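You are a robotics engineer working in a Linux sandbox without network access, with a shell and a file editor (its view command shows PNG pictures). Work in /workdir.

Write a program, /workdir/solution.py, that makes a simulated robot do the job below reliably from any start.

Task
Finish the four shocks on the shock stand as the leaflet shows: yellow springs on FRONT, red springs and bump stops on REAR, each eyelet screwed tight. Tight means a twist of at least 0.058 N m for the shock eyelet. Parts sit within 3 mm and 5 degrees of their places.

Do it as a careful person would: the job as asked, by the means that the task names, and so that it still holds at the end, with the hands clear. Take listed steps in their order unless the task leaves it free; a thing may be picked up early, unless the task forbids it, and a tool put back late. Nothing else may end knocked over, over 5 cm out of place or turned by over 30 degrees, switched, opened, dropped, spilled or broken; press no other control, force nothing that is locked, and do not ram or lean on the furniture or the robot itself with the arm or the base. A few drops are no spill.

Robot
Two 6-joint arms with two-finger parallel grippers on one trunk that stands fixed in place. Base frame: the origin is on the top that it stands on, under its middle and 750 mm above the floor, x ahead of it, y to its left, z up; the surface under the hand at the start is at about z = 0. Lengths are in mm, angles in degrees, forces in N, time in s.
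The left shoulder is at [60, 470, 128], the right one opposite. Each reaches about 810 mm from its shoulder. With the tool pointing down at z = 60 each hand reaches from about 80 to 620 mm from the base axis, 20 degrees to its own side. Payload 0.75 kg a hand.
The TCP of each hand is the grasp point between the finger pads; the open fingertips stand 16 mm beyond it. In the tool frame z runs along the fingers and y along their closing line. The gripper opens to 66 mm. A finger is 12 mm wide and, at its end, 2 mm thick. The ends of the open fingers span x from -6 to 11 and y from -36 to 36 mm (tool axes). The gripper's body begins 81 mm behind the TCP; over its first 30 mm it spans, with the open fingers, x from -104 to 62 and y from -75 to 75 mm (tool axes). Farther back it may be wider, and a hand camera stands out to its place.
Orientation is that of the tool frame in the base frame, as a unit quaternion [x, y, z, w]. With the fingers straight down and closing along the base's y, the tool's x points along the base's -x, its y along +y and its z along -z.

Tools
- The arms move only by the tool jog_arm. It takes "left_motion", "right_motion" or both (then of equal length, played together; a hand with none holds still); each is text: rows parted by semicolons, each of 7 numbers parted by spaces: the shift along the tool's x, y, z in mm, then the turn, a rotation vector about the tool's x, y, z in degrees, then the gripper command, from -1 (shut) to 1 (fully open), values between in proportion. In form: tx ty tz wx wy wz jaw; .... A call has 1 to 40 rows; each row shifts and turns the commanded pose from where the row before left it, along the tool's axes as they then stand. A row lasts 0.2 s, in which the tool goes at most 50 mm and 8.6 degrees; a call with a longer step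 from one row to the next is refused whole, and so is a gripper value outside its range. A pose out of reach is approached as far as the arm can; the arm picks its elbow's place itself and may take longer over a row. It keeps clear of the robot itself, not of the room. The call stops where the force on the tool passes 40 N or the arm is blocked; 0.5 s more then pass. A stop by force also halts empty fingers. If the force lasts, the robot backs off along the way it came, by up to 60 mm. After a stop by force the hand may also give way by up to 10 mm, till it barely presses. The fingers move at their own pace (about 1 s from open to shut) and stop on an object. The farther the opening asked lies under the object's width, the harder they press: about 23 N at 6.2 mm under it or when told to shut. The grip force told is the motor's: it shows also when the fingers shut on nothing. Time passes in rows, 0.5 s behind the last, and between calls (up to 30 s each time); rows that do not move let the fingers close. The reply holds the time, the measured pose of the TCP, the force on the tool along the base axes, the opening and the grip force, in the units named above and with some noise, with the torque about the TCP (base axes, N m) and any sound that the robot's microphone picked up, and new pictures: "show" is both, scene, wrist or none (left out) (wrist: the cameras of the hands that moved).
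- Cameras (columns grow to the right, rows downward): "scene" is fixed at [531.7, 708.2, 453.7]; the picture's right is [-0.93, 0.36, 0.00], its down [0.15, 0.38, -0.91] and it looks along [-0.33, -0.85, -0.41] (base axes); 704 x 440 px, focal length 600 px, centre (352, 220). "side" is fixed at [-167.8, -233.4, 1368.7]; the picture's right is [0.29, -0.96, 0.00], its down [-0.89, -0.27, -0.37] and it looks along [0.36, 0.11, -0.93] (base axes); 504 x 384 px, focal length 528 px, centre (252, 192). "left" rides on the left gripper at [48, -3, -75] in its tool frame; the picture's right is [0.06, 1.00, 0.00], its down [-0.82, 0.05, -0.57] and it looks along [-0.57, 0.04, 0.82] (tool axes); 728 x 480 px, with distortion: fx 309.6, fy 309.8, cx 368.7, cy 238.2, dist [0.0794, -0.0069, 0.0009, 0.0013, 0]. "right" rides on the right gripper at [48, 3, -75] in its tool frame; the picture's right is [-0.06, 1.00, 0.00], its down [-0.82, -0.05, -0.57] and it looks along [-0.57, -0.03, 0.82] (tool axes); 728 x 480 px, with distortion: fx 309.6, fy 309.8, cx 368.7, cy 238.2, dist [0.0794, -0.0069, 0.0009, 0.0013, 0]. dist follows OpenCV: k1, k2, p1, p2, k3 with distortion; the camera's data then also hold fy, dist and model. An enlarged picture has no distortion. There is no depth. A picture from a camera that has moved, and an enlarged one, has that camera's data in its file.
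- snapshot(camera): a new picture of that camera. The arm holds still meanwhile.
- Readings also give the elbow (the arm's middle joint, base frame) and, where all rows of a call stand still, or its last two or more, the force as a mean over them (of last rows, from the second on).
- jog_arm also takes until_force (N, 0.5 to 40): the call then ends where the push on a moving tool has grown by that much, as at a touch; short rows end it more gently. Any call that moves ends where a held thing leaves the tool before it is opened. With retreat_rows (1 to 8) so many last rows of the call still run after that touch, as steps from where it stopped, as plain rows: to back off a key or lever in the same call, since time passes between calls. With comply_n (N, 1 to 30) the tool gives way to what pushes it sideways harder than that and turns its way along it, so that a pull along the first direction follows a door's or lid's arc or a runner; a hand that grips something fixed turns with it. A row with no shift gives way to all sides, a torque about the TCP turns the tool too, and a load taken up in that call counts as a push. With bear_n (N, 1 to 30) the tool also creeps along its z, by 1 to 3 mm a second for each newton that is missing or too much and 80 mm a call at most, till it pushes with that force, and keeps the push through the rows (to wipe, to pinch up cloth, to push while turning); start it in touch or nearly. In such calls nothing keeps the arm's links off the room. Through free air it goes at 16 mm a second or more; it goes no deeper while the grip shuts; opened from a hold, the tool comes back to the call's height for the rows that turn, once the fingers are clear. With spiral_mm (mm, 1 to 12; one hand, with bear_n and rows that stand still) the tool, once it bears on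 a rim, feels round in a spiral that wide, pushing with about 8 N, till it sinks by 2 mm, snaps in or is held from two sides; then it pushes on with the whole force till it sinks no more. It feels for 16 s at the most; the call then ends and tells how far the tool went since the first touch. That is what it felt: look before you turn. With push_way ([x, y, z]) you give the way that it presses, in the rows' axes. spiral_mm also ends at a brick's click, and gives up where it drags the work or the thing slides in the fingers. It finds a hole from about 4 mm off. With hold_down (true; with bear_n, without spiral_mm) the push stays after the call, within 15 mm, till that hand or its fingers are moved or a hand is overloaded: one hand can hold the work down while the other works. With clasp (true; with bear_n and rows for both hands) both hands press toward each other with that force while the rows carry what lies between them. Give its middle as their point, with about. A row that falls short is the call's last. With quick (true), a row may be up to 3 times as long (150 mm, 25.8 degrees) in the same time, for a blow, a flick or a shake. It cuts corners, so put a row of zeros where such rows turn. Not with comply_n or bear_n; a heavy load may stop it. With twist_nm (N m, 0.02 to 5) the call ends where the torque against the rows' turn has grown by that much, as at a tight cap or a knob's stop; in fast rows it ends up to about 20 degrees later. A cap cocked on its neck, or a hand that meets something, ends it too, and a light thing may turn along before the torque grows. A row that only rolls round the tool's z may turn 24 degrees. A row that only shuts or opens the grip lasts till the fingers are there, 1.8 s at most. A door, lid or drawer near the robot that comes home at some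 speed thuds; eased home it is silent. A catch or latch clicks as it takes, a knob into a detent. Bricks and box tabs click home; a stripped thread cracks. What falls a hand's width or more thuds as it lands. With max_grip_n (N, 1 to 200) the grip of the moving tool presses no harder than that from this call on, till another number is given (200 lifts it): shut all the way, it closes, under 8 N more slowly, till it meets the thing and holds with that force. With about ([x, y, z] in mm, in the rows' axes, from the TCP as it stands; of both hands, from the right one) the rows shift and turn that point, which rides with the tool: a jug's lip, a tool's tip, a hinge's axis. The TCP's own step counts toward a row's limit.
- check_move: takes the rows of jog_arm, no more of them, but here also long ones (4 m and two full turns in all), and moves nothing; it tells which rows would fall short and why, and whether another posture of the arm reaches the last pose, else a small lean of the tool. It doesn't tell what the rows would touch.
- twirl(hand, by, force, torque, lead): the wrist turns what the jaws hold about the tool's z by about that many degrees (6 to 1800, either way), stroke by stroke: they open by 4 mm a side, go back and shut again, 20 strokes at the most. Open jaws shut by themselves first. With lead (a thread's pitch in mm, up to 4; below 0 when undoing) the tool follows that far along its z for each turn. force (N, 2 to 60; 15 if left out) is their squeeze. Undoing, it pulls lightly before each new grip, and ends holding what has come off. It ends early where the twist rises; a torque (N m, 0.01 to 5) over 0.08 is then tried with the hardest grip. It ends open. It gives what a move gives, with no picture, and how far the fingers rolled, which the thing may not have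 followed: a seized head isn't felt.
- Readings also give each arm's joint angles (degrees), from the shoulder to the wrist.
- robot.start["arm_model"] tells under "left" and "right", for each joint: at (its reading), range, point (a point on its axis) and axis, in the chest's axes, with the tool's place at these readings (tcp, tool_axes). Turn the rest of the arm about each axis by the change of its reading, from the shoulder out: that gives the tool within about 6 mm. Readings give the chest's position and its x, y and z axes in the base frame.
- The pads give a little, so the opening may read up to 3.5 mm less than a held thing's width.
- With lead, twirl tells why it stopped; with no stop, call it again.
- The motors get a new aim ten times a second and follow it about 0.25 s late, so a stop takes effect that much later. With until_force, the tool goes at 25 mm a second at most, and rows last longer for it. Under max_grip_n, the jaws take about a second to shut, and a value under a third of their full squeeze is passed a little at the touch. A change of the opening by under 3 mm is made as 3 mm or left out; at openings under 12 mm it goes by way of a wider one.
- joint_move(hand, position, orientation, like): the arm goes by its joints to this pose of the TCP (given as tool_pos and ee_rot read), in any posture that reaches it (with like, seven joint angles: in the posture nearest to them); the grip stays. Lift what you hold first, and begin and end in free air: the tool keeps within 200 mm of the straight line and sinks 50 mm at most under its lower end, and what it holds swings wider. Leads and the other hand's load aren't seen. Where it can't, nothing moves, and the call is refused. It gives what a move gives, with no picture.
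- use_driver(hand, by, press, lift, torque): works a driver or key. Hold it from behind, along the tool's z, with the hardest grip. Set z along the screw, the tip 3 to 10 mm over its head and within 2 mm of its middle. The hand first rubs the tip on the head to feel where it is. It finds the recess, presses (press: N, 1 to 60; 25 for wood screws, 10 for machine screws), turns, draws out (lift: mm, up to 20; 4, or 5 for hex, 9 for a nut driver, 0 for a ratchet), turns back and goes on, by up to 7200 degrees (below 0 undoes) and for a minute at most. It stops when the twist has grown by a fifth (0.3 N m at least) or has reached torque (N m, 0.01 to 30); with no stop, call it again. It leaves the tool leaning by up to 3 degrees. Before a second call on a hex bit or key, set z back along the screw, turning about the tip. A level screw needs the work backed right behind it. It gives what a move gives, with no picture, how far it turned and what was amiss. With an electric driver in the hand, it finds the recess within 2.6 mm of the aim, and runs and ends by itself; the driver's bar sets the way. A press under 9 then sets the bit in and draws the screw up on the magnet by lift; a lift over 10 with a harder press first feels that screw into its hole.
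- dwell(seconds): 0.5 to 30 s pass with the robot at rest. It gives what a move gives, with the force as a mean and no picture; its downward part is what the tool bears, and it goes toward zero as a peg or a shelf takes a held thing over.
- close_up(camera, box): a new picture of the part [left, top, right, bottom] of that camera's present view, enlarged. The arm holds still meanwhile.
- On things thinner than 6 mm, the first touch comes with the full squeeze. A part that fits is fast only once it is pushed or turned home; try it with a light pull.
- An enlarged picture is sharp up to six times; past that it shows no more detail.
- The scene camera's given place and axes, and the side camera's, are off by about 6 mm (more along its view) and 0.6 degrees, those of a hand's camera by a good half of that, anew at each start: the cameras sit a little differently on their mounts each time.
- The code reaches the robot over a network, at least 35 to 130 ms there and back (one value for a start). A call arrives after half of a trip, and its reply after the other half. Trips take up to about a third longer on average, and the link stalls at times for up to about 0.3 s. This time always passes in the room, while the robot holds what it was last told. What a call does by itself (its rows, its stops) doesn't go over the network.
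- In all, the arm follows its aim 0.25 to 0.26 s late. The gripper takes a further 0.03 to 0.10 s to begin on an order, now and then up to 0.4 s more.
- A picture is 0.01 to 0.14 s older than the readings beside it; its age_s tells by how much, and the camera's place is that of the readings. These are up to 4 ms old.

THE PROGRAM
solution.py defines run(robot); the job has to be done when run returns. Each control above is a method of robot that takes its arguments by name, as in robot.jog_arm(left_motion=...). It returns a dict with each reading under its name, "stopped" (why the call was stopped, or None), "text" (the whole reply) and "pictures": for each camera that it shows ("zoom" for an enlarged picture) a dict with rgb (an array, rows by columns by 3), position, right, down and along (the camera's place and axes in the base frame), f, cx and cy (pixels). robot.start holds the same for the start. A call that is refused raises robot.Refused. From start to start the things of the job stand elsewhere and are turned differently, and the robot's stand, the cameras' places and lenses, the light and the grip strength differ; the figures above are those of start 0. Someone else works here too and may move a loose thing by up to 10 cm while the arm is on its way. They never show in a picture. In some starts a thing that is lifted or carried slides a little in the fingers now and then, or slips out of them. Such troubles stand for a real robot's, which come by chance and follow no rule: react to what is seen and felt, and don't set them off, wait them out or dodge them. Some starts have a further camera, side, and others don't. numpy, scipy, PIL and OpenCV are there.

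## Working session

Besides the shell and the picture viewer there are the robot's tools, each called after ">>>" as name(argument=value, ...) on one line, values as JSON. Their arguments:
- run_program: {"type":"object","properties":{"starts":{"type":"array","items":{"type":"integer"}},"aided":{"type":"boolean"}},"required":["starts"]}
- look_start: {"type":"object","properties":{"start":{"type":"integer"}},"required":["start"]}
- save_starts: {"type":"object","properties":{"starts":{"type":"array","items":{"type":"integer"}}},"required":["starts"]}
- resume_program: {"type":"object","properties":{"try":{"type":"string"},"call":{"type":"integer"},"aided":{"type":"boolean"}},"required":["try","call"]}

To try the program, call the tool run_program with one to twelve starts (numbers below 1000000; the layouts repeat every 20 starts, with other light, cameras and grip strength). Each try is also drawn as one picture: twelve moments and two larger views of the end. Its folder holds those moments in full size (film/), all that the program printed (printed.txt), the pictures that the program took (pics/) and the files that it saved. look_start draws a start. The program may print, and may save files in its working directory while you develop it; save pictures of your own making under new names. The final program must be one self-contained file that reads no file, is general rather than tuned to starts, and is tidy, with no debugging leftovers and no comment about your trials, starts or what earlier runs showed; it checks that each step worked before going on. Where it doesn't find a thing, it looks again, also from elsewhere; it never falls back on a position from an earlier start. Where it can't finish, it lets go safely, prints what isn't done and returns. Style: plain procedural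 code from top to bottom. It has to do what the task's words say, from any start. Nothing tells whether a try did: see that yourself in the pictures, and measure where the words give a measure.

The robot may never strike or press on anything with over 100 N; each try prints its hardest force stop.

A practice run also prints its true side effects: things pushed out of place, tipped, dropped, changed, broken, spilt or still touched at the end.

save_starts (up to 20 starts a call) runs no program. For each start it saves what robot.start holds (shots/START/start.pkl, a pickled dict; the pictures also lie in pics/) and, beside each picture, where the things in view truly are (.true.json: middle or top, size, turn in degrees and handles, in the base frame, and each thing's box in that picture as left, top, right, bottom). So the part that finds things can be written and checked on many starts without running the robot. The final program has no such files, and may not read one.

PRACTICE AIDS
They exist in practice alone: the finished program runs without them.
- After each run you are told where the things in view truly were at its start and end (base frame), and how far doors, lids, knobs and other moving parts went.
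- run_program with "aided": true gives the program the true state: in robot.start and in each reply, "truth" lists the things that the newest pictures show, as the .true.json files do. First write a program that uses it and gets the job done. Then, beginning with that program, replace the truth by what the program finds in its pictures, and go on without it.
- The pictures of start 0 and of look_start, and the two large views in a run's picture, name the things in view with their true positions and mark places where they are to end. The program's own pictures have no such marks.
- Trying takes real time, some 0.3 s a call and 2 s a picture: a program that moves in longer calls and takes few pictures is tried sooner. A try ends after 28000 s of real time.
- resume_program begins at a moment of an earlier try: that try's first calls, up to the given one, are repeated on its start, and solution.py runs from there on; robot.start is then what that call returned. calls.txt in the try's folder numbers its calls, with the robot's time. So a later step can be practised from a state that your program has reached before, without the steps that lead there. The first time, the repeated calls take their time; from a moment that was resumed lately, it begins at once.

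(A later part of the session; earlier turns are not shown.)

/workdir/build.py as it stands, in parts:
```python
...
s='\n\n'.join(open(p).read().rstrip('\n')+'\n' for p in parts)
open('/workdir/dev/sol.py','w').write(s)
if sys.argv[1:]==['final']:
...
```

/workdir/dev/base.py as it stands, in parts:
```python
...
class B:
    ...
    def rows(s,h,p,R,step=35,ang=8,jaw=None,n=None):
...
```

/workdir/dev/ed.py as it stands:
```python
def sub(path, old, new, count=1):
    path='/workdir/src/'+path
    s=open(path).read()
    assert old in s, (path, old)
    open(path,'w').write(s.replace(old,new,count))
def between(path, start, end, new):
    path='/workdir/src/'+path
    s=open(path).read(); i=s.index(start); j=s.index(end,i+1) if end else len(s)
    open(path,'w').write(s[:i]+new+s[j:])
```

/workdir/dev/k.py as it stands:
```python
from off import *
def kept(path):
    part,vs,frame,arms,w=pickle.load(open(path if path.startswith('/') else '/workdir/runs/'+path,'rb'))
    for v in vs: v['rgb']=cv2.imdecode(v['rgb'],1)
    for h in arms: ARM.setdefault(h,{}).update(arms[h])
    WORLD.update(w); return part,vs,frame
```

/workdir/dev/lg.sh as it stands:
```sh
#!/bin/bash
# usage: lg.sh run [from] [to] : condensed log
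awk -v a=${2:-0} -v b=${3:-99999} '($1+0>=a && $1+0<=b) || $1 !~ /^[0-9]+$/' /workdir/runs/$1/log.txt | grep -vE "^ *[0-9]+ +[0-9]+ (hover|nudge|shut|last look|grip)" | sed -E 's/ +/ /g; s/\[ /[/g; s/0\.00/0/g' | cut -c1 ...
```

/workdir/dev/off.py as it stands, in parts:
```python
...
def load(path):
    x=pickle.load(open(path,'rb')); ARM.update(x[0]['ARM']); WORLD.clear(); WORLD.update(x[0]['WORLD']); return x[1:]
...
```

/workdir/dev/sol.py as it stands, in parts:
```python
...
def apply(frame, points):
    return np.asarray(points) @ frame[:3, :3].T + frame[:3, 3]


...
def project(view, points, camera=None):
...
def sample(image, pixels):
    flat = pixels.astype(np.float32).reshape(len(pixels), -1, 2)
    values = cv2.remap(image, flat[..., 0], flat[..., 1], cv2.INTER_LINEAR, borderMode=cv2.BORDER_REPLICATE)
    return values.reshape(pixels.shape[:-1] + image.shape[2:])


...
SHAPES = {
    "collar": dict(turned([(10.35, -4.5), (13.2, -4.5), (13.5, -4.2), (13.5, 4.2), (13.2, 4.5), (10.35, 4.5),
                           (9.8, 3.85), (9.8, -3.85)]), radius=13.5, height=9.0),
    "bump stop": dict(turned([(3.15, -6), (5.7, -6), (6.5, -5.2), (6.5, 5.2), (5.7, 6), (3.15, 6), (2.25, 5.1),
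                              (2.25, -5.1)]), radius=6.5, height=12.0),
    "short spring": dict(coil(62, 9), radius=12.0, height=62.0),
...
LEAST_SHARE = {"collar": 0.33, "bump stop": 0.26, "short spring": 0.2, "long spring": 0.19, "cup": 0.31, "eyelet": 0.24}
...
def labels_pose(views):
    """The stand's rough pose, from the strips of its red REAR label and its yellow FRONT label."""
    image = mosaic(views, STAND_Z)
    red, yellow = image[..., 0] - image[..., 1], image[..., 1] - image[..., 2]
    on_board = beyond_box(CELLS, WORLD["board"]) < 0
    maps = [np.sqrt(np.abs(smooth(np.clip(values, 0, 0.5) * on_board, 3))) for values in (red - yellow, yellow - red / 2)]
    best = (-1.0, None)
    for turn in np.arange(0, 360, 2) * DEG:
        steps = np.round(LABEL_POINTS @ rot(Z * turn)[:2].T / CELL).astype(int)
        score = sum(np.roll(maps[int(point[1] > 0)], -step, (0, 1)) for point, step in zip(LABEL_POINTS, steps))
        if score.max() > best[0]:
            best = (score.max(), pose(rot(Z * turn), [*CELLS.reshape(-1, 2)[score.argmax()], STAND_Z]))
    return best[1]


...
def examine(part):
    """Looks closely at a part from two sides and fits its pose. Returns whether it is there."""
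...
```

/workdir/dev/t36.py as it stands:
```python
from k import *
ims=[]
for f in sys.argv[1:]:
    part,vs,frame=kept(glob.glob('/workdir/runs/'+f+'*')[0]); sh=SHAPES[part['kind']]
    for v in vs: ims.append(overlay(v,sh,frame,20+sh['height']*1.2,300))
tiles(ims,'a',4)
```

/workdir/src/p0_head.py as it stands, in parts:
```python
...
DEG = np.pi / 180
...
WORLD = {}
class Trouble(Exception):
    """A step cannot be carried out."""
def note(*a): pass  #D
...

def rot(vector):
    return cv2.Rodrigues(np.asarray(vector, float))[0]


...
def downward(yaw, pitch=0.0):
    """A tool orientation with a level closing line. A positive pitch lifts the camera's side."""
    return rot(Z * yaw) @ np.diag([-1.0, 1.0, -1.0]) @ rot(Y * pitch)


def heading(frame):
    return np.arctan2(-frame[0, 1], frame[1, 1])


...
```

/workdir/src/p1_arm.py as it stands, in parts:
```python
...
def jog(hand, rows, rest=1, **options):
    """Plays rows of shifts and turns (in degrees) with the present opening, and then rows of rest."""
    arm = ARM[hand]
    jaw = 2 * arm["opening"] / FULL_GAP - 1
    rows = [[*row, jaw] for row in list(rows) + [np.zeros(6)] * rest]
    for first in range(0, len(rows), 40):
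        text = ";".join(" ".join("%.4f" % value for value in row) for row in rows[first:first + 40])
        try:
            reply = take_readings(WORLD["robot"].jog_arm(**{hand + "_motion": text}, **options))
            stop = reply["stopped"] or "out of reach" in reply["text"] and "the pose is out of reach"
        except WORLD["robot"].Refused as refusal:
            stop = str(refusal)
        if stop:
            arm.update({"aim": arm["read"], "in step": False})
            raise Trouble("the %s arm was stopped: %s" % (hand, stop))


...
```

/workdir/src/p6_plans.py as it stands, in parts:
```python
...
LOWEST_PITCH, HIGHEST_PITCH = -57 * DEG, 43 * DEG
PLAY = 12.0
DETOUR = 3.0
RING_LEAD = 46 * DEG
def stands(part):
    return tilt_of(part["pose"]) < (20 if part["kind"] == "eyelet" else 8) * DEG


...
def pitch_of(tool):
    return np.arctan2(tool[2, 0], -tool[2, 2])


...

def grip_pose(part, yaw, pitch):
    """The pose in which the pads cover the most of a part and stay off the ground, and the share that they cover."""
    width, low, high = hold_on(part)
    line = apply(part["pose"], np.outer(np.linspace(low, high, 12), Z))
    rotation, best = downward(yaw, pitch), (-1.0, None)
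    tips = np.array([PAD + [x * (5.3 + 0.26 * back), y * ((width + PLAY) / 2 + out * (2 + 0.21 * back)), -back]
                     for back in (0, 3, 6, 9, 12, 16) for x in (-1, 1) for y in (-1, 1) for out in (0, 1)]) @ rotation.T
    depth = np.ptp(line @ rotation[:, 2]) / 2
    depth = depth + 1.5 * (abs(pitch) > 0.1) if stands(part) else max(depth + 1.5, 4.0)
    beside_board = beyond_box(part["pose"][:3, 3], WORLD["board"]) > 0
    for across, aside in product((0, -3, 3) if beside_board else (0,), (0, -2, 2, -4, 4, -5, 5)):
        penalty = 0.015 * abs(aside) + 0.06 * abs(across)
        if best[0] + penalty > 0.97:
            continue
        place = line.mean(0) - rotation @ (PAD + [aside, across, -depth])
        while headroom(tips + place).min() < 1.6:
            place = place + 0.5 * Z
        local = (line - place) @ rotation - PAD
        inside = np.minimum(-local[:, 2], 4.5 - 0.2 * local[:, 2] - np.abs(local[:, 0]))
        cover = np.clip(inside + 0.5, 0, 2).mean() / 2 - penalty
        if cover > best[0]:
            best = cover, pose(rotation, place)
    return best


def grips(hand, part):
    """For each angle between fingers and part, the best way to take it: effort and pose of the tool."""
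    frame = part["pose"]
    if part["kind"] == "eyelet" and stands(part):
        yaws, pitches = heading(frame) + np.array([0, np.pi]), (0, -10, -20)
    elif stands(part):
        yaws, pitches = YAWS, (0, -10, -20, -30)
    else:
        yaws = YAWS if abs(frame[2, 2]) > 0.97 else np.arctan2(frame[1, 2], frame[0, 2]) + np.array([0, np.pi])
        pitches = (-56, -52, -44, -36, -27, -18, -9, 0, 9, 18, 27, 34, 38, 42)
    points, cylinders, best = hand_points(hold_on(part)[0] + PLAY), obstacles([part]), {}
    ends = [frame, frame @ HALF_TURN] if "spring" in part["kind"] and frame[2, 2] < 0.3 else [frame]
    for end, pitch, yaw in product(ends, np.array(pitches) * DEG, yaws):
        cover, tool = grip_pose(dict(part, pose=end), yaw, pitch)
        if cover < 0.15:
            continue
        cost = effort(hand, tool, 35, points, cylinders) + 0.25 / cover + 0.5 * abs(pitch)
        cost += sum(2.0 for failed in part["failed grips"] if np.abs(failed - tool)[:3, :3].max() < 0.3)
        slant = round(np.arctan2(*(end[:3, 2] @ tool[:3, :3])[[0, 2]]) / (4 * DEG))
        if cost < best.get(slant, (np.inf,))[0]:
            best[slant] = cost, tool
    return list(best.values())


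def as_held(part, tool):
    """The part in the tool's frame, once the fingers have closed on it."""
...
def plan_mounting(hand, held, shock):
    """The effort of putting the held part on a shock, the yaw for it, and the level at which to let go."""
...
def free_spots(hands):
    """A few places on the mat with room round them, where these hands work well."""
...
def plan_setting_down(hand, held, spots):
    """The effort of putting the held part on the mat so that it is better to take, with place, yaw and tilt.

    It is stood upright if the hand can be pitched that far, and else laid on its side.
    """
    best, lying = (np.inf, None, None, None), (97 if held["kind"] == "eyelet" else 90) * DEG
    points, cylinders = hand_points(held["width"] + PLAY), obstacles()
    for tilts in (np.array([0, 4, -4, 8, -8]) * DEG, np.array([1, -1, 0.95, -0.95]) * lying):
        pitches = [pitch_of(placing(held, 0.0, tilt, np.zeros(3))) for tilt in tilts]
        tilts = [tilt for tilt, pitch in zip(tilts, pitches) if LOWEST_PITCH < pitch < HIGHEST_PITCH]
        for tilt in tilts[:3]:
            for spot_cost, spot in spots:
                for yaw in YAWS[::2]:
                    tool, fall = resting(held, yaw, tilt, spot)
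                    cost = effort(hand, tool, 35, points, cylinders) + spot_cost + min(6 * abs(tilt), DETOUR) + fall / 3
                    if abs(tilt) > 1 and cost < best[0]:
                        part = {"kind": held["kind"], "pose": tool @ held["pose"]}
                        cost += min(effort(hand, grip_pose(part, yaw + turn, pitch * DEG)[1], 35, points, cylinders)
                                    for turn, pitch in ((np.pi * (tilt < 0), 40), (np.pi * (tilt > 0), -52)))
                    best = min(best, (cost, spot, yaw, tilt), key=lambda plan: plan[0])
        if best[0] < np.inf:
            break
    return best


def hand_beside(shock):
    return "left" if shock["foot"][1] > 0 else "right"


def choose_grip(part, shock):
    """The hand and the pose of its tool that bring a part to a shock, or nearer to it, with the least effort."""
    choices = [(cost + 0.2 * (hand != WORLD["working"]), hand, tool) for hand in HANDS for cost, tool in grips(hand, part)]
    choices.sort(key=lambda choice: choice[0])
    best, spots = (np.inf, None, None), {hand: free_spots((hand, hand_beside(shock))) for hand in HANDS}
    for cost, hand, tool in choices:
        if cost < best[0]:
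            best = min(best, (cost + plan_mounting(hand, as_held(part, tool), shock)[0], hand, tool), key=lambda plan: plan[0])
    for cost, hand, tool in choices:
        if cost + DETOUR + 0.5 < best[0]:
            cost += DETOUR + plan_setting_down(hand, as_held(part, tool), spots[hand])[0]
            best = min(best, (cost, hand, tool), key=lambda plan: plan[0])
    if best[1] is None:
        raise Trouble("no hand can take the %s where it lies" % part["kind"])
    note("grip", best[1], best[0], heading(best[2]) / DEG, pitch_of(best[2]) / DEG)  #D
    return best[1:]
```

```bash
cd /workdir; cat > /tmp/e6.py <<'EOF'
import sys; sys.path.insert(0,'/workdir/dev')
from ed import *
sub('p6_plans.py','def grip_pose(part, yaw, pitch):','def grip_pose(part, rotation):')
sub('p6_plans.py','    rotation, best = downward(yaw, pitch), (-1.0, None)\n','    best = (-1.0, None)\n')
sub('p6_plans.py','depth + 1.5 * (abs(pitch) > 0.1) if stands(part)','depth + 1.5 * (rotation[2, 2] > -0.995) if stands(part)')
sub('p6_plans.py','def grips(hand, part):','def grips(hand, part, skews):')
sub('p6_plans.py','''    for end, pitch, yaw in product(ends, np.array(pitches) * DEG, yaws):
        cover, tool = grip_pose(dict(part, pose=end), yaw, pitch)
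''','''    for end, pitch, yaw, (swerve, cant) in product(ends, np.array(pitches) * DEG, yaws, skews):
        if swerve and len(yaws) > 2:
            continue
        cover, tool = grip_pose(dict(part, pose=end), rot(downward(yaw)[:, 0] * cant) @ downward(yaw + swerve, pitch))
''')
sub('p6_plans.py','+ 0.25 / cover + 0.5 * abs(pitch)\n','+ 0.25 / cover + np.abs([pitch, swerve, cant]) @ [0.5, 4, 4]\n')
sub('p6_plans.py','grip_pose(part, yaw + turn, pitch * DEG)[1]','grip_pose(part, downward(yaw + turn, pitch * DEG))[1]')
between('p6_plans.py','def choose_grip(',None,'''def best_grip(part, shock, skews):
    """The effort, the hand and the pose of its tool that bring a part to a shock, or nearer to it."""
    choices = sorted(((cost + 0.2 * (hand != WORLD["working"]), hand, tool)
                      for hand in HANDS for cost, tool in grips(hand, part, skews)), key=first)
    best, spots = (np.inf, None, None), {hand: free_spots((hand, hand_beside(shock))) for hand in HANDS}
    for cost, hand, tool in choices:
        if cost < best[0]:
            best = min(best, (cost + plan_mounting(hand, as_held(part, tool), shock)[0], hand, tool), key=first)
    for cost, hand, tool in choices:
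        if cost + DETOUR + 0.5 < best[0]:
            cost += DETOUR + plan_setting_down(hand, as_held(part, tool), spots[hand])[0]
            best = min(best, (cost, hand, tool), key=first)
    return best


def choose_grip(part, shock):
    """The hand and the pose for taking a part: square to it if there is room, and else somewhat askew."""
    for skews in ([(0, 0)], SKEWS):
        cost, hand, tool = best_grip(part, shock, skews)
        if hand is not None:
            note("grip", hand, cost, heading(tool) / DEG, pitch_of(tool) / DEG, len(skews))  #D
            return hand, tool
    raise Trouble("no hand can take the %s where it lies" % part["kind"])
''')
sub('p6_plans.py','PLAY = 12.0\n','SKEWS = np.array(list(product((0, -22, 22), (0, -11, 11, -22, 22)))) * DEG\nPLAY = 12.0\n')
import re
for f in ('p3_room.py','p6_plans.py','p4_shapes.py'):
    s=open('/workdir/src/'+f).read()
    s=re.sub(r'key=lambda (plan|choice|fit): \1\[0\]','key=first',s)
    open('/workdir/src/'+f,'w').write(s)
sub('p0_head.py','def rot(vector):','''def first(items):
    return items[0]


def rot(vector):''')
sub('p1_arm.py','''    for first in range(0, len(rows), 40):
        text = ";".join(" ".join("%.4f" % value for value in row) for row in rows[first:first + 40])''','''    for done in range(0, len(rows), 40):
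        text = ";".join(" ".join("%.4f" % value for value in row) for row in rows[done:done + 40])''')
EOF
python3 /tmp/e6.py; grep -n "first" src/*.py | grep -v "key=first" | cut -c1-120; python3 build.py hooks r4
(timeout 540 python3 dev/t43.py 1 24 short_spring long_spring > /tmp/a1.txt 2>&1 &) ; timeout 540 python3 dev/t43.py 2 32 eyelet cup bump_stop eyelet > /tmp/a2.txt 2>&1; sleep 20; grep -E "FAIL|NOSPOT|Error|284 -90|392  131|294   81|295  300|489  252" /tmp/a1.txt /tmp/a2.txt; wc -l /tmp/a?.txt
```

```text
src/p0_head.py:44:def first(items):
src/p2_grid.py:189:def first_grid_fit(view, grey, expected):
src/p2_grid.py:207:    fit = first_grid_fit(view, grey, expected) if count < 6 else fine_grid_fit(view, grey, expected, 
/tmp/a1.txt:20 short spring [284 -90] dy -9 room 15  r27>D8 r-20>M 18s
/tmp/a1.txt:32 short spring [ 392  131] dy 201 room 4  l9>D-90 l-52>D0 l-30>M 24s
/tmp/a1.txt:31 short spring [ 294   81] dy 50 room 3  l-48>D0 l0>M 10s
/tmp/a2.txt:37 bump stop [ 295  300] dy 279 room 11  l38>D0 l-30>M 12s
/tmp/a2.txt:25 eyelet [ 489  252] dy 321 room 30  FAIL 15s
  24 /tmp/a1.txt
  32 /tmp/a2.txt
  56 total
```

>>> run_program(starts=[52,49,54,56])

```text
start 52: the program ran to its end; ended at 2398 s after 1206 calls; force stops 0; side effects: none; picture: runs/034_start52/film.png
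truly, at the start (base frame, mm): preload collar middle [180.0, 80.0, 5.0], turned 39.0 degrees; short spring middle [430.0, 143.0, 47.0], turned -90.0 degrees; spring cup middle [199.0, 186.0, 10.0], turned 24.0 degrees; preload collar middle [171.0, -346.0, 5.0], turned 45.0 degrees; short spring middle [430.0, -235.0, 47.0], turned -90.0 degrees; spring cup middle [415.0, -409.0, 6.0], turned -74.0 degrees; preload collar middle [190.0, 243.0, 5.0], turned 8.0 degrees; long spring middle [415.0, 101.0, 54.0], turned 52.0 degrees; spring cup middle [479.0, 71.0, 22.0], turned 24.0 degrees; bump stop middle [430.0, 201.0, 22.0], turned -90.0 degrees; preload collar middle [486.0, -350.0, 21.0], turned 28.0 degrees; long spring middle [430.0, -293.0, 54.0], turned -90.0 degrees; spring cup middle [347.0, -243.0, 22.0], turned 157.0 degrees; bump stop middle [421.0, -360.0, 22.0], turned 135.0 degrees; shock eyelet middle [270.0, 201.0, 30.0], turned -90.0 degrees; shock eyelet middle [256.0, -368.0, 21.0], turned 106.0 degrees
truly, at the end (base frame, mm): preload collar middle [350.0, -47.0, 50.0], turned -168.0 degrees; short spring middle [351.0, 9.0, 86.0], turned 119.0 degrees; spring cup middle [350.0, -47.0, 120.0], turned 91.0 degrees; preload collar middle [350.0, -103.0, 50.0], turned -134.0 degrees; short spring middle [350.0, -47.0, 86.0], turned -110.0 degrees; spring cup middle [350.0, -159.0, 134.0], turned 73.0 degrees; preload collar middle [350.0, 8.0, 50.0], turned 159.0 degrees; long spring middle [350.0, -159.0, 93.0], turned 71.0 degrees; spring cup middle [350.0, -104.0, 134.0], turned -26.0 degrees; bump stop middle [350.0, -160.0, 108.0], turned 127.0 degrees; preload collar middle [350.0, -159.0, 50.0], turned 88.0 degrees; long spring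 middle [350.0, -103.0, 93.0], turned -63.0 degrees; spring cup middle [351.0, 9.0, 120.0], turned -74.0 degrees; bump stop middle [350.0, -103.0, 108.0], turned 172.0 degrees; shock eyelet middle [350.0, 9.0, 140.0], turned -88.0 degrees; shock eyelet middle [350.0, -159.0, 154.0], turned -112.0 degrees
Mishap: the right arm was stopped: practice drop.
Mishap: the left arm was stopped: practice drop.
Mishap: the right arm was stopped: practice drop.
Mishap: the fingers did not get down round the long spring.
Mishap: the fingers did not get down round the long spring.
Mishap: the right arm was stopped: practice drop.
Mishap: the right arm was stopped: the rows must be a list of 1 to 40 entries.
The eyelet of the outer REAR shock is tight at 0.16 N m.
The eyelet of the inner REAR shock is tight at 0.17 N m.
The eyelet of the inner FRONT shock is tight at 0.13 N m.
The eyelet of the outer FRONT shock is tight at 0.13 N m.
All four shocks are finished.

start 49: the program ran to its end; ended at 2266 s after 1128 calls; force stops 0; side effects: none; picture: runs/034_start49/film.png
truly, at the start (base frame, mm): preload collar middle [355.0, 249.0, 21.0], turned 3.0 degrees; short spring middle [447.0, 256.0, 47.0], turned -104.0 degrees; spring cup middle [226.0, 138.0, 22.0], turned 105.0 degrees; preload collar middle [511.0, -241.0, 5.0], turned -79.0 degrees; short spring middle [430.0, -135.0, 47.0], turned -90.0 degrees; spring cup middle [201.0, -296.0, 6.0], turned 166.0 degrees; preload collar middle [254.0, -47.0, 21.0], turned 162.0 degrees; long spring middle [430.0, 185.0, 54.0], turned -90.0 degrees; spring cup middle [414.0, 0.0, 22.0], turned -28.0 degrees; preload collar middle [476.0, -308.0, 5.0], turned -30.0 degrees; long spring middle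 [430.0, -193.0, 54.0], turned -90.0 degrees; spring cup middle [396.0, -304.0, 6.0], turned -162.0 degrees; bump stop middle [430.0, -251.0, 22.0], turned -90.0 degrees; shock eyelet middle [270.0, 301.0, 30.0], turned -90.0 degrees; shock eyelet middle [270.0, -251.0, 30.0], turned -90.0 degrees; shock eyelet middle [350.0, 301.0, 30.0], turned -90.0 degrees
truly, at the end (base frame, mm): preload collar middle [351.0, 108.0, 50.0], turned 18.0 degrees; short spring middle [351.0, 108.0, 86.0], turned 180.0 degrees; spring cup middle [351.0, 108.0, 120.0], turned 119.0 degrees; preload collar middle [351.0, -3.0, 50.0], turned -15.0 degrees; short spring middle [351.0, 52.0, 86.0], turned -16.0 degrees; spring cup middle [351.0, -3.0, 134.0], turned -31.0 degrees; preload collar middle [350.0, 53.0, 50.0], turned 89.0 degrees; long spring middle [351.0, -3.0, 93.0], turned 165.0 degrees; spring cup middle [351.0, 52.0, 120.0], turned 47.0 degrees; preload collar middle [351.0, -60.0, 50.0], turned 120.0 degrees; long spring middle [351.0, -60.0, 93.0], turned -61.0 degrees; spring cup middle [351.0, -60.0, 134.0], turned 167.0 degrees; bump stop middle [351.0, -60.0, 108.0], turned -60.0 degrees; shock eyelet middle [351.0, 52.0, 140.0], turned -87.0 degrees; shock eyelet middle [351.0, -60.0, 154.0], turned -90.0 degrees; shock eyelet middle [351.0, 108.0, 140.0], turned -89.0 degrees
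Mishap: the right arm was stopped: practice drop.
Mishap: the collar is no longer where it was.
Mishap: the left arm was stopped: practice drop.
Mishap: the left arm was stopped: practice drop.
Mishap: the left arm was stopped: practice drop.
The eyelet of the outer REAR shock is tight at 0.12 N m.
The eyelet of the inner REAR shock is tight at 0.15 N m.
The eyelet of the inner FRONT shock is tight at 0.13 N m.
The eyelet of the outer FRONT shock is tight at 0.12 N m.
All four shocks are finished.

start 54: the program ran to its end; ended at 526 s after 171 calls; force stops 0; side effects: none; picture: runs/034_start54/film.png
truly, at the start (base frame, mm): preload collar middle [252.0, 75.0, 21.0], turned -64.0 degrees; short spring middle [430.0, 243.0, 47.0], turned -90.0 degrees; spring cup middle [371.0, 352.0, 6.0], turned -82.0 degrees; preload collar middle [176.0, -277.0, 5.0], turned -38.0 degrees; short spring middle [430.0, -135.0, 47.0], turned -90.0 degrees; spring cup middle [505.0, -293.0, 6.0], turned -36.0 degrees; preload collar middle [255.0, 7.0, 21.0], turned -132.0 degrees; long spring middle [430.0, 185.0, 54.0], turned -90.0 degrees; spring cup middle [322.0, 364.0, 6.0], turned 17.0 degrees; preload collar middle [176.0, -216.0, 5.0], turned 156.0 degrees; long spring middle [412.0, -208.0, 54.0], turned -15.0 degrees; spring cup middle [453.0, -339.0, 6.0], turned 176.0 degrees; shock eyelet middle [270.0, 301.0, 30.0], turned -90.0 degrees; shock eyelet middle [255.0, -245.0, 21.0], turned 56.0 degrees; shock eyelet middle [350.0, 301.0, 30.0], turned -90.0 degrees; shock eyelet middle [350.0, -251.0, 30.0], turned -90.0 degrees
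truly, at the end (base frame, mm): preload collar middle [252.0, 75.0, 21.0], turned -64.0 degrees; short spring middle [430.0, 243.0, 47.0], turned -90.0 degrees; spring cup middle [371.0, 352.0, 6.0], turned -82.0 degrees; preload collar middle [154.0, -364.0, 5.0], turned -45.0 degrees; short spring middle [430.0, -135.0, 47.0], turned -90.0 degrees; spring cup middle [505.0, -293.0, 6.0], turned -36.0 degrees; preload collar middle [255.0, 7.0, 21.0], turned -132.0 degrees; long spring middle [430.0, 185.0, 54.0], turned -90.0 degrees; spring cup middle [322.0, 364.0, 6.0], turned 17.0 degrees; bump stop middle [430.0, 301.0, 22.0], turned -90.0 degrees; preload collar middle [176.0, -216.0, 5.0], turned 156.0 degrees; long spring middle [412.0, -208.0, 54.0], turned -15.0 degrees; spring cup middle [453.0, -339.0, 6.0], turned 176.0 degrees; bump stop middle [430.0, -251.0, 22.0], turned -90.0 degrees; shock eyelet middle [270.0, 301.0, 30.0], turned -90.0 degrees; shock eyelet middle [255.0, -245.0, 21.0], turned 56.0 degrees
Mishap: the collar is no longer where it was.
Mishap: no hand can take the collar where it lies.
Mishap: no hand can take the collar where it lies.
Mishap: no hand can take the collar where it lies.
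Mishap: no hand can take the collar where it lies.
Mishap: no hand can take the collar where it lies.
Mishap: no hand can take the collar where it lies.
Mishap: no hand can take the collar where it lies.
Mishap: no hand can take the collar where it lies.
Mishap: no hand can take the collar where it lies.
Mishap: no hand can take the collar where it lies.
Mishap: no hand can take the collar where it lies.
Not done: collar on the outer REAR shock; collar on the inner REAR shock; collar on the inner FRONT shock; collar on the outer FRONT shock; bump stop on the outer REAR shock; bump stop on the inner REAR shock; short spring on the inner FRONT shock; short spring on the outer FRONT shock; long spring on the outer REAR shock; long spring on the inner REAR shock; cup on the outer REAR shock; cup on the inner REAR shock; cup on the inner FRONT shock; cup on the outer FRONT shock; eyelet on the outer REAR shock; eyelet on the inner REAR shock; eyelet on the inner FRONT shock; eyelet on the outer FRONT shock; tightening the eyelet of the outer REAR shock; tightening the eyelet of the inner REAR shock; tightening the eyelet of the inner FRONT shock; tightening the eyelet of the outer FRONT shock.

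start 56: the program ran to its end; ended at 2870 s after 1435 calls; force stops 0; side effects: none; picture: runs/034_start56/film.png
truly, at the start (base frame, mm): preload collar middle [217.0, 20.0, 21.0], turned -133.0 degrees; short spring middle [429.0, 266.0, 47.0], turned -19.0 degrees; spring cup middle [236.0, 364.0, 6.0], turned -47.0 degrees; preload collar middle [237.0, -189.0, 21.0], turned -170.0 degrees; short spring middle [411.0, -151.0, 47.0], turned 119.0 degrees; spring cup middle [169.0, -269.0, 6.0], turned -92.0 degrees; preload collar middle [234.0, 173.0, 21.0], turned -108.0 degrees; long spring middle [430.0, 185.0, 54.0], turned -90.0 degrees; spring cup middle [274.0, -21.0, 22.0], turned -75.0 degrees; bump stop middle [430.0, 301.0, 22.0], turned -90.0 degrees; preload collar middle [280.0, -296.0, 12.0], turned 36.0 degrees; long spring middle [430.0, -193.0, 54.0], turned -90.0 degrees; spring cup middle [385.0, -337.0, 6.0], turned 143.0 degrees; bump stop middle [430.0, -251.0, 22.0], turned -90.0 degrees; shock eyelet middle [270.0, 301.0, 30.0], turned -90.0 degrees; shock eyelet middle [270.0, -251.0, 30.0], turned -90.0 degrees
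truly, at the end (base frame, mm): preload collar middle [350.0, 53.0, 50.0], turned -148.0 degrees; short spring middle [350.0, 110.0, 86.0], turned 5.0 degrees; spring cup middle [350.0, 110.0, 120.0], turned 159.0 degrees; preload collar middle [350.0, -2.0, 50.0], turned -167.0 degrees; short spring middle [350.0, 53.0, 86.0], turned -123.0 degrees; spring cup middle [350.0, -2.0, 134.0], turned 52.0 degrees; preload collar middle [350.0, 109.0, 50.0], turned -92.0 degrees; long spring middle [350.0, -58.0, 93.0], turned -61.0 degrees; spring cup middle [350.0, 53.0, 120.0], turned 58.0 degrees; bump stop middle [350.0, -2.0, 108.0], turned -163.0 degrees; preload collar middle [350.0, -58.0, 50.0], turned -120.0 degrees; long spring middle [350.0, -2.0, 93.0], turned -57.0 degrees; spring cup middle [350.0, -58.0, 134.0], turned -68.0 degrees; bump stop middle [350.0, -58.0, 108.0], turned -102.0 degrees; shock eyelet middle [350.0, -2.0, 154.0], turned 94.0 degrees; shock eyelet middle [350.0, 110.0, 140.0], turned -85.0 degrees
Mishap: the left arm was stopped: practice drop.
Mishap: the left arm was stopped: practice drop.
Mishap: the right arm was stopped: practice drop.
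Mishap: the right arm was stopped: practice drop.
The eyelet of the outer REAR shock is tight at 0.12 N m.
The eyelet of the inner REAR shock is tight at 0.15 N m.
The eyelet of the inner FRONT shock is tight at 0.13 N m.
Mishap: no hand can take the eyelet where it lies.
Mishap: no hand can take the eyelet where it lies.
Mishap: no hand can take the eyelet where it lies.
Mishap: no hand can take the eyelet where it lies.
Mishap: no hand can take the eyelet where it lies.
The eyelet of the outer FRONT shock is tight at 0.11 N m.
All four shocks are finished.
```

```bash
cd /workdir; for s in 52 49 56; do echo "== $s"; grep -E "DROP|TROUBLE|blocked|SURVEY|tight|END" runs/034_start$s/log.txt | sed -E 's/ +/ /g; s/\[ /[/g; s/\[0.0[0-9] 0.0.*\]//' | cut -c1-110; done; python3 - <<'EOF'
import pickle
s=pickle.load(open('/workdir/shots/0/start.pkl','rb')); print(s['arm_model']['right']['range'])
EOF
```

```text
== 52
 6 7 SURVEY
 204 332 !! DROP bump stop 2 [421.10 -360.50 163.60] 
 204 332 TROUBLE the right arm was stopped: practice drop
 268 440 SURVEY
 392 626 !! DROP short spring 1 [428.60 142.80 178.50] 
 392 626 TROUBLE the left arm was stopped: practice drop
 393 626 SURVEY
 489 766 !! DROP long spring 7 [389.70 -209.50 239.90] 
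 489 766 TROUBLE the right arm was stopped: practice drop
 511 796 TROUBLE the fingers did not get down round the long spring
 530 825 TROUBLE the fingers did not get down round the long spring
 571 887 SURVEY
 690 1105 !! DROP cup 21 [354.80 -115.60 190.90] 
 690 1105 TROUBLE the right arm was stopped: practice drop
 756 1227 SURVEY
 835 1369 TROUBLE the right arm was stopped: the rows must be a list of 1 to 40 entries
 942 1585 tight 1512.39 6.40  0.16 -21.85
1019 1743 tight 1489.78 6.70  0.17 1.43
1111 1926 tight 1490.98 6.70  0.13 0.01
1199 2103 tight 1490.38 6.70  0.13 0.36
1206 2112 END
== 49
 6 7 SURVEY
 98 169 !! DROP collar 3 [511.00 -244.80 155.40] head pan, tilt: [7.7, 57.8]
 98 169 TROUBLE the right arm was stopped: practice drop
 110 187 TROUBLE the collar is no longer where it was
 116 195 SURVEY
 304 458 !! DROP bump stop 1 [429.00 302.90 129.00] head pan, tilt: [7.7, 57.8]
 304 458 TROUBLE the left arm was stopped: practice drop
 305 458 SURVEY
 435 647 !! DROP short spring 1 [451.90 259.40 179.30] head pan, tilt: [7.7, 57.8]
 435 647 TROUBLE the left arm was stopped: practice drop
 436 647 SURVEY
 570 835 !! DROP long spring 3 [431.50 176.60 217.40] head pan, tilt: [7.7, 57.8] | heard: thud
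 570 835 TROUBLE the left arm was stopped: practice drop
 571 836 SURVEY
 872 1445 tight 1490.68 6.50  0.12 0.11
 961 1654 tight 1491.07 6.50  0.15 0.18
1040 1828 tight 1489.84 6.70  0.13 0.38
1121 1992 tight 1490.84 6.50  0.12 0.25
1128 2000 END
== 56
 6 7 SURVEY
 236 363 !! DROP bump stop 14 [360.30 3.20 182.50] heard: thud
 236 363 TROUBLE the left arm was stopped: practice drop
 237 363 SURVEY
 420 628 !! DROP short spring 5 [420.00 240.60 204.30] heard: thud
 420 628 TROUBLE the left arm was stopped: practice drop
 421 628 SURVEY
 514 757 !! DROP long spring 7 [372.00 -82.80 229.30] heard: thud
 514 757 TROUBLE the right arm was stopped: practice drop
 554 815 SURVEY
 816 1270 !! DROP eyelet 11 [352.20 -57.20 198.40] 
 816 1270 TROUBLE the right arm was stopped: practice drop
 896 1440 tight 1488.59 6.20  0.12 1.54
1005 1635 tight 1489.93 7.20  0.15 -0.10
1088 1803 tight 1494.00 7.00  0.13 0.07
1093 1809 SURVEY
1182 1961 SURVEY
1242 2061 TROUBLE no hand can take the eyelet where it lies
1248 2073 TROUBLE no hand can take the eyelet where it lies
1254 2085 TROUBLE no hand can take the eyelet where it lies
1260 2095 TROUBLE no hand can take the eyelet where it lies
1266 2107 TROUBLE no hand can take the eyelet where it lies
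1272 2117 SURVEY
1428 2402 tight 1491.95 7.00  0.11 -0.13
1435 2410 END
[[-175.0, 175.0], [-104.0, 70.0], [0.0, 0.0], [2.0, 178.0], [-175.0, 175.0], [-105.0, 126.0], [-175.0, 175.0]]
```

```bash
cd /workdir; W=140 bash dev/lg.sh 034_start56 1088 1345 | grep -E "examine|SURVEY|set down|mount"; echo; awk '$1>=489 && $1<=560' runs/034_start52/log.txt | grep -vE "hover" | sed -E 's/ +/ /g; s/\[ /[/g; s/(nudge \[[^]]*\]) \[[^]]*\] \[[^]]*\]/\1/' | cut -c1-120; python3 dev/t36.py 034_start56/kept/1242 034_start52/kept/0507 $(ls runs/034_start52/kept/05[0-3]*last.pkl | sed 's/runs\///; s/_last.*//')
```

```text
1093 1809 SURVEY
1135 1879 examine eyelet [542.96 -228.78 14.20] [529.80 -215.78 13.69] 5.09 0.95 0.23
1142 1890 examine eyelet [197.53 -224.84 14.20] [205.57 -214.32 10.54] 91.56 0.93 0.22
1148 1901 examine eyelet [210.22 41.72 30.20] [205.39 38.36 9.87] 78.55 0.68 0.16
1156 1915 examine eyelet [419.96 180.19 30.20] [421.36 189.80 24.52] 85.73 0.56 0.14
1162 1926 examine eyelet [344.70 -37.05 48.20] [325.02 -52.63 38.22] 84.19 0.80 0.19
1170 1937 examine eyelet [418.85 -140.70 30.20] [402.98 -126.79 21.55] 76.66 0.71 0.17
1176 1948 examine eyelet [343.03 18.63 48.20] [339.48 0.01 48.44] 5.44 0.71 0.17
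1182 1961 examine eyelet [439.99 -3.04 30.20] [436.22 4.89 23.11] 74.33 0.86 0.21
1182 1961 SURVEY
1228 2037 examine eyelet [416.87 -199.37 30.20] [433.87 -180.06 30.75] 13.07 0.54 0.13
1236 2050 examine eyelet [202.81 67.90 30.20] [205.09 70.37 10.20] 98.97 0.75 0.18
1242 2060 examine eyelet [326.69 -28.98 48.20] [313.52 -41.54 41.21] 89.11 1.05 0.25
1248 2071 examine eyelet [313.52 -41.54 41.21] [312.56 -37.63 42.44] 92.16 1.21 0.29
1254 2083 examine eyelet [312.56 -37.63 42.44] [313.58 -25.49 39.64] 81.60 1.02 0.24
1260 2094 examine eyelet [313.58 -25.49 39.64] [312.93 -29.44 41.63] 77.85 1.16 0.28
1266 2105 examine eyelet [312.93 -29.44 41.63] [313.41 -24.85 40.60] 81.27 1.02 0.24
1272 2117 examine eyelet [313.41 -24.85 40.60] [312.59 -29.92 41.75] 72.61 0.96 0.23
1272 2117 SURVEY
1316 2194 examine eyelet [203.51 3.91 30.20] [201.58 4.93 26.23] 87.88 0.85 0.20
1324 2206 examine eyelet [203.71 198.28 30.20] [196.19 213.23 8.75] 79.12 0.61 0.15
1332 2216 examine eyelet [340.46 -91.72 48.20] [340.68 -93.94 47.91] 0.33 1.58 0.38
1341 2230 set down [240 0 16.00] 90 0 -20.75 2.18

 489 766 !! DROP long spring 7 [389.70 -209.50 239.90] 
 489 766 TROUBLE the right arm was stopped: practice drop
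 499 779 examine long spring [413.64 104.31 54.00] [414.98 106.00 53.91] 0.17 1.39 0.30
 499 782 grip right 3.77 75.00 -30.00 1
 504 789 last look [0.08 0.07 0.03] 51.81 0.35
 508 793 nudge [-0.13 0.80 3.65] [3.40 6.70 1.80] 35.80
 509 794 nudge [-0.28 0.35 2.53] [-3.70 -4.70 -0.30] 35.80
 510 795 nudge [0.30 0.42 4.34] [-1.50 -1.30 -0.60] 35.80
 511 796 nudge [0.74 0.63 4.15] [3.50 4.60 1.20] 35.80
 511 796 TROUBLE the fingers did not get down round the long spring
 519 809 examine long spring [415.06 106.07 53.91] [415.05 106.11 53.98] 0.09 1.39 0.31
 519 811 grip right 3.99 45.00 -30.00 1
 524 820 last look [0.03 -0.09 -0.02] 59.61 0.38
 527 823 nudge [0.01 0.12 2.12] [2.80 5.00 1.60] 35.80
 528 824 nudge [0.25 0.02 3.82] [2.80 3.60 1.10] 35.80
 529 825 nudge [0.20 -0.07 3.74] [0.20 0.60 0.40] 35.80
 530 825 nudge [-0.19 0.69 3.58] [1.80 2.50 0.60] 35.80
 530 825 TROUBLE the fingers did not get down round the long spring
 538 837 examine long spring [415.08 106.02 53.98] [415.01 106.05 54.04] 0.13 1.39 0.31
 538 841 grip right 5.76 75.00 -30.00 1
 543 850 last look [0.05 -0.07 -0.01] 39.69 0.33
 546 853 nudge [-0.84 -0.65 -2.92] [6.70 10.60 0.60] 35.80
 547 854 nudge [0.40 0.43 5.29] [2.40 3.80 0.70] 35.80
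 548 855 nudge [-0.18 -0.21 4.89] [-5.00 -8.20 -0.90] 35.80
 549 855 nudge [-0.27 -0.15 1.19] [3.50 6.00 1.40] 35.80
 550 856 shut [-0.45 -0.64 3.11] 23.00
 551 857 nudge [0.45 -0.49 2.70] [-2.30 -3.40 -2.30] 23.00
 552 858 nudge [0.43 0.03 4.29] [-5.70 -9.50 -1.10] 23.00
 552 858 mount long spring -84.00 90.00 0.00 1.08 85.11
 557 866 held [-0.75 -0.96 -0.92] [0.26 -0.11 -0.41] (75.79 0.34) (87.49 0.36)
 557 866 stand [-0.02 0.10 0.01] [-0.01 -0.01 -0.03] 6.39 0.21
 559 870 nudge [0.30 0.14 0.68] [0.40 0.00 1.20] 22.70
 560 871 nudge [0.24 -0.50 -0.00] [0.80 0.10 1.30] 22.70Traceback (most recent call last):
  File "/workdir/dev/t36.py", line 4, in <module>
    part,vs,frame=kept(glob.glob('/workdir/runs/'+f+'*')[0]); sh=SHAPES[part['kind']]
                       ~~~~~~~~~~~~~~~~~~~~~~~~~~~~~~~~~^^^
IndexError: list index out of range
```

```bash
cd /workdir; python3 dev/t36.py 034_start56/kept/1248 034_start56/kept/1135 034_start56/kept/1142 034_start56/kept/1332
```

```text
(no output)
```

View /workdir/v/a.png

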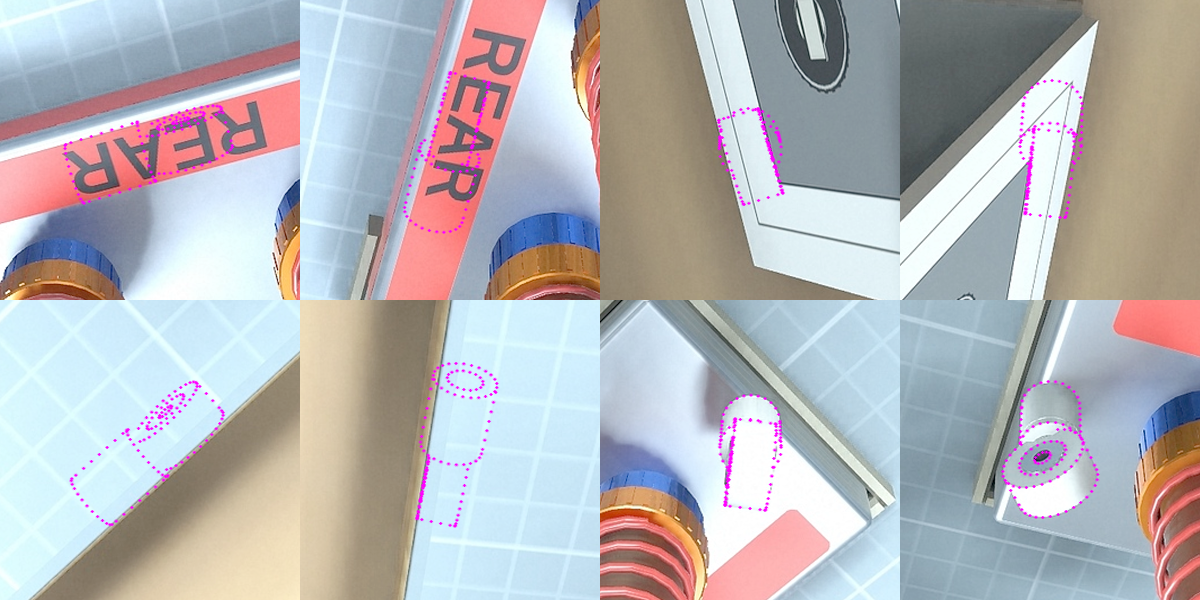

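```bash
cd /workdir; cat > dev/t44.py <<'EOF'
from k import *
import collections
R=collections.defaultdict(list)
for d in sorted(glob.glob('/workdir/runs/03[1-4]*')):
  L={int(l.split()[0]):float(l.split()[-1]) for l in open(d+'/log.txt') if ' examine ' in l}
  for f in sorted(glob.glob(d+'/kept/*examine.pkl')):
    part,vs,frame=kept(f); kind=part['kind']
    if 'spring' in kind: continue
    pts=apply(frame,SHAPES[kind]['curves'][:,:3]*0.88)
    c=np.log(np.vstack([sample(v['rgb'],project(v,pts)) for v in vs])+12.)
    R[kind].append((L[int(f[-16:-12])],np.median(c[:,0]-c[:,1]),np.median(c[:,1]-c[:,2]),np.exp(np.median(c.mean(1)))-12,f[16:25]+f[-17:-12]))
for k,v in R.items():
    v.sort(); t=np.array([x[:4] for x in v if x[0]>LEAST_SHARE[k]+0.06])
    print(k,len(t),'true min',t.min(0),'max',t.max(0))
    for x in v:
        if 0.17<x[0]<LEAST_SHARE[k]+0.1: print('   ',np.array(x[:4]),x[4])
EOF
python3 dev/t44.py
```

```text
collar 63 true min [  0.46   0.00   0.21  27.65] max [   0.61    0.72    1.11  137.58]
    [ 0.20 -0.03  0.00 49.33] 2_start46/0196
    [  0.29  -0.10  -0.03 211.34] 4_start49/0116
bump stop 29 true min [ 0.36 -0.80  0.35 53.43] max [  0.63  -0.66   0.59 157.51]
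cup 46 true min [ 0.39 -0.14 -0.11 36.32] max [   0.61    0.04    0.06  132.61]
    [ 0.39 -0.03 -0.03 79.29] 2_start53/0403
    [  0.40   0.00   0.00  42.00] 4_start49/0686
    [ 0.41 -0.06 -0.02 50.96] 4_start52/0732
    [ 0.41 -0.03 -0.06 41.44] 1_start55/0492
eyelet 50 true min [  0.35  -0.09  -0.03 141.91] max [   0.59    0.04    0.10  254.00]
    [  0.18  -0.18  -0.09 215.76] 4_start56/1236
    [ 0.19 -0.03 -0.09 86.35] 4_start56/1162
    [  0.20  -0.13  -0.05 116.45] 4_start56/1316
    [  0.21  -0.19  -0.10 166.40] 4_start56/1182
    [  0.22  -0.19  -0.07 224.12] 4_start56/1142
    [  0.23  -0.08  -0.01 232.14] 4_start56/1135
    [  0.23   0.71  -0.04 116.27] 4_start56/1272
    [  0.24   0.81  -0.04 103.94] 4_start56/1254
    [  0.24   0.82  -0.03 100.48] 4_start56/1266
    [  0.25   0.80  -0.03 103.01] 4_start56/1242
    [  0.28   0.78  -0.03 123.92] 4_start56/1260
    [  0.29   0.76  -0.03 129.66] 4_start56/1248
```

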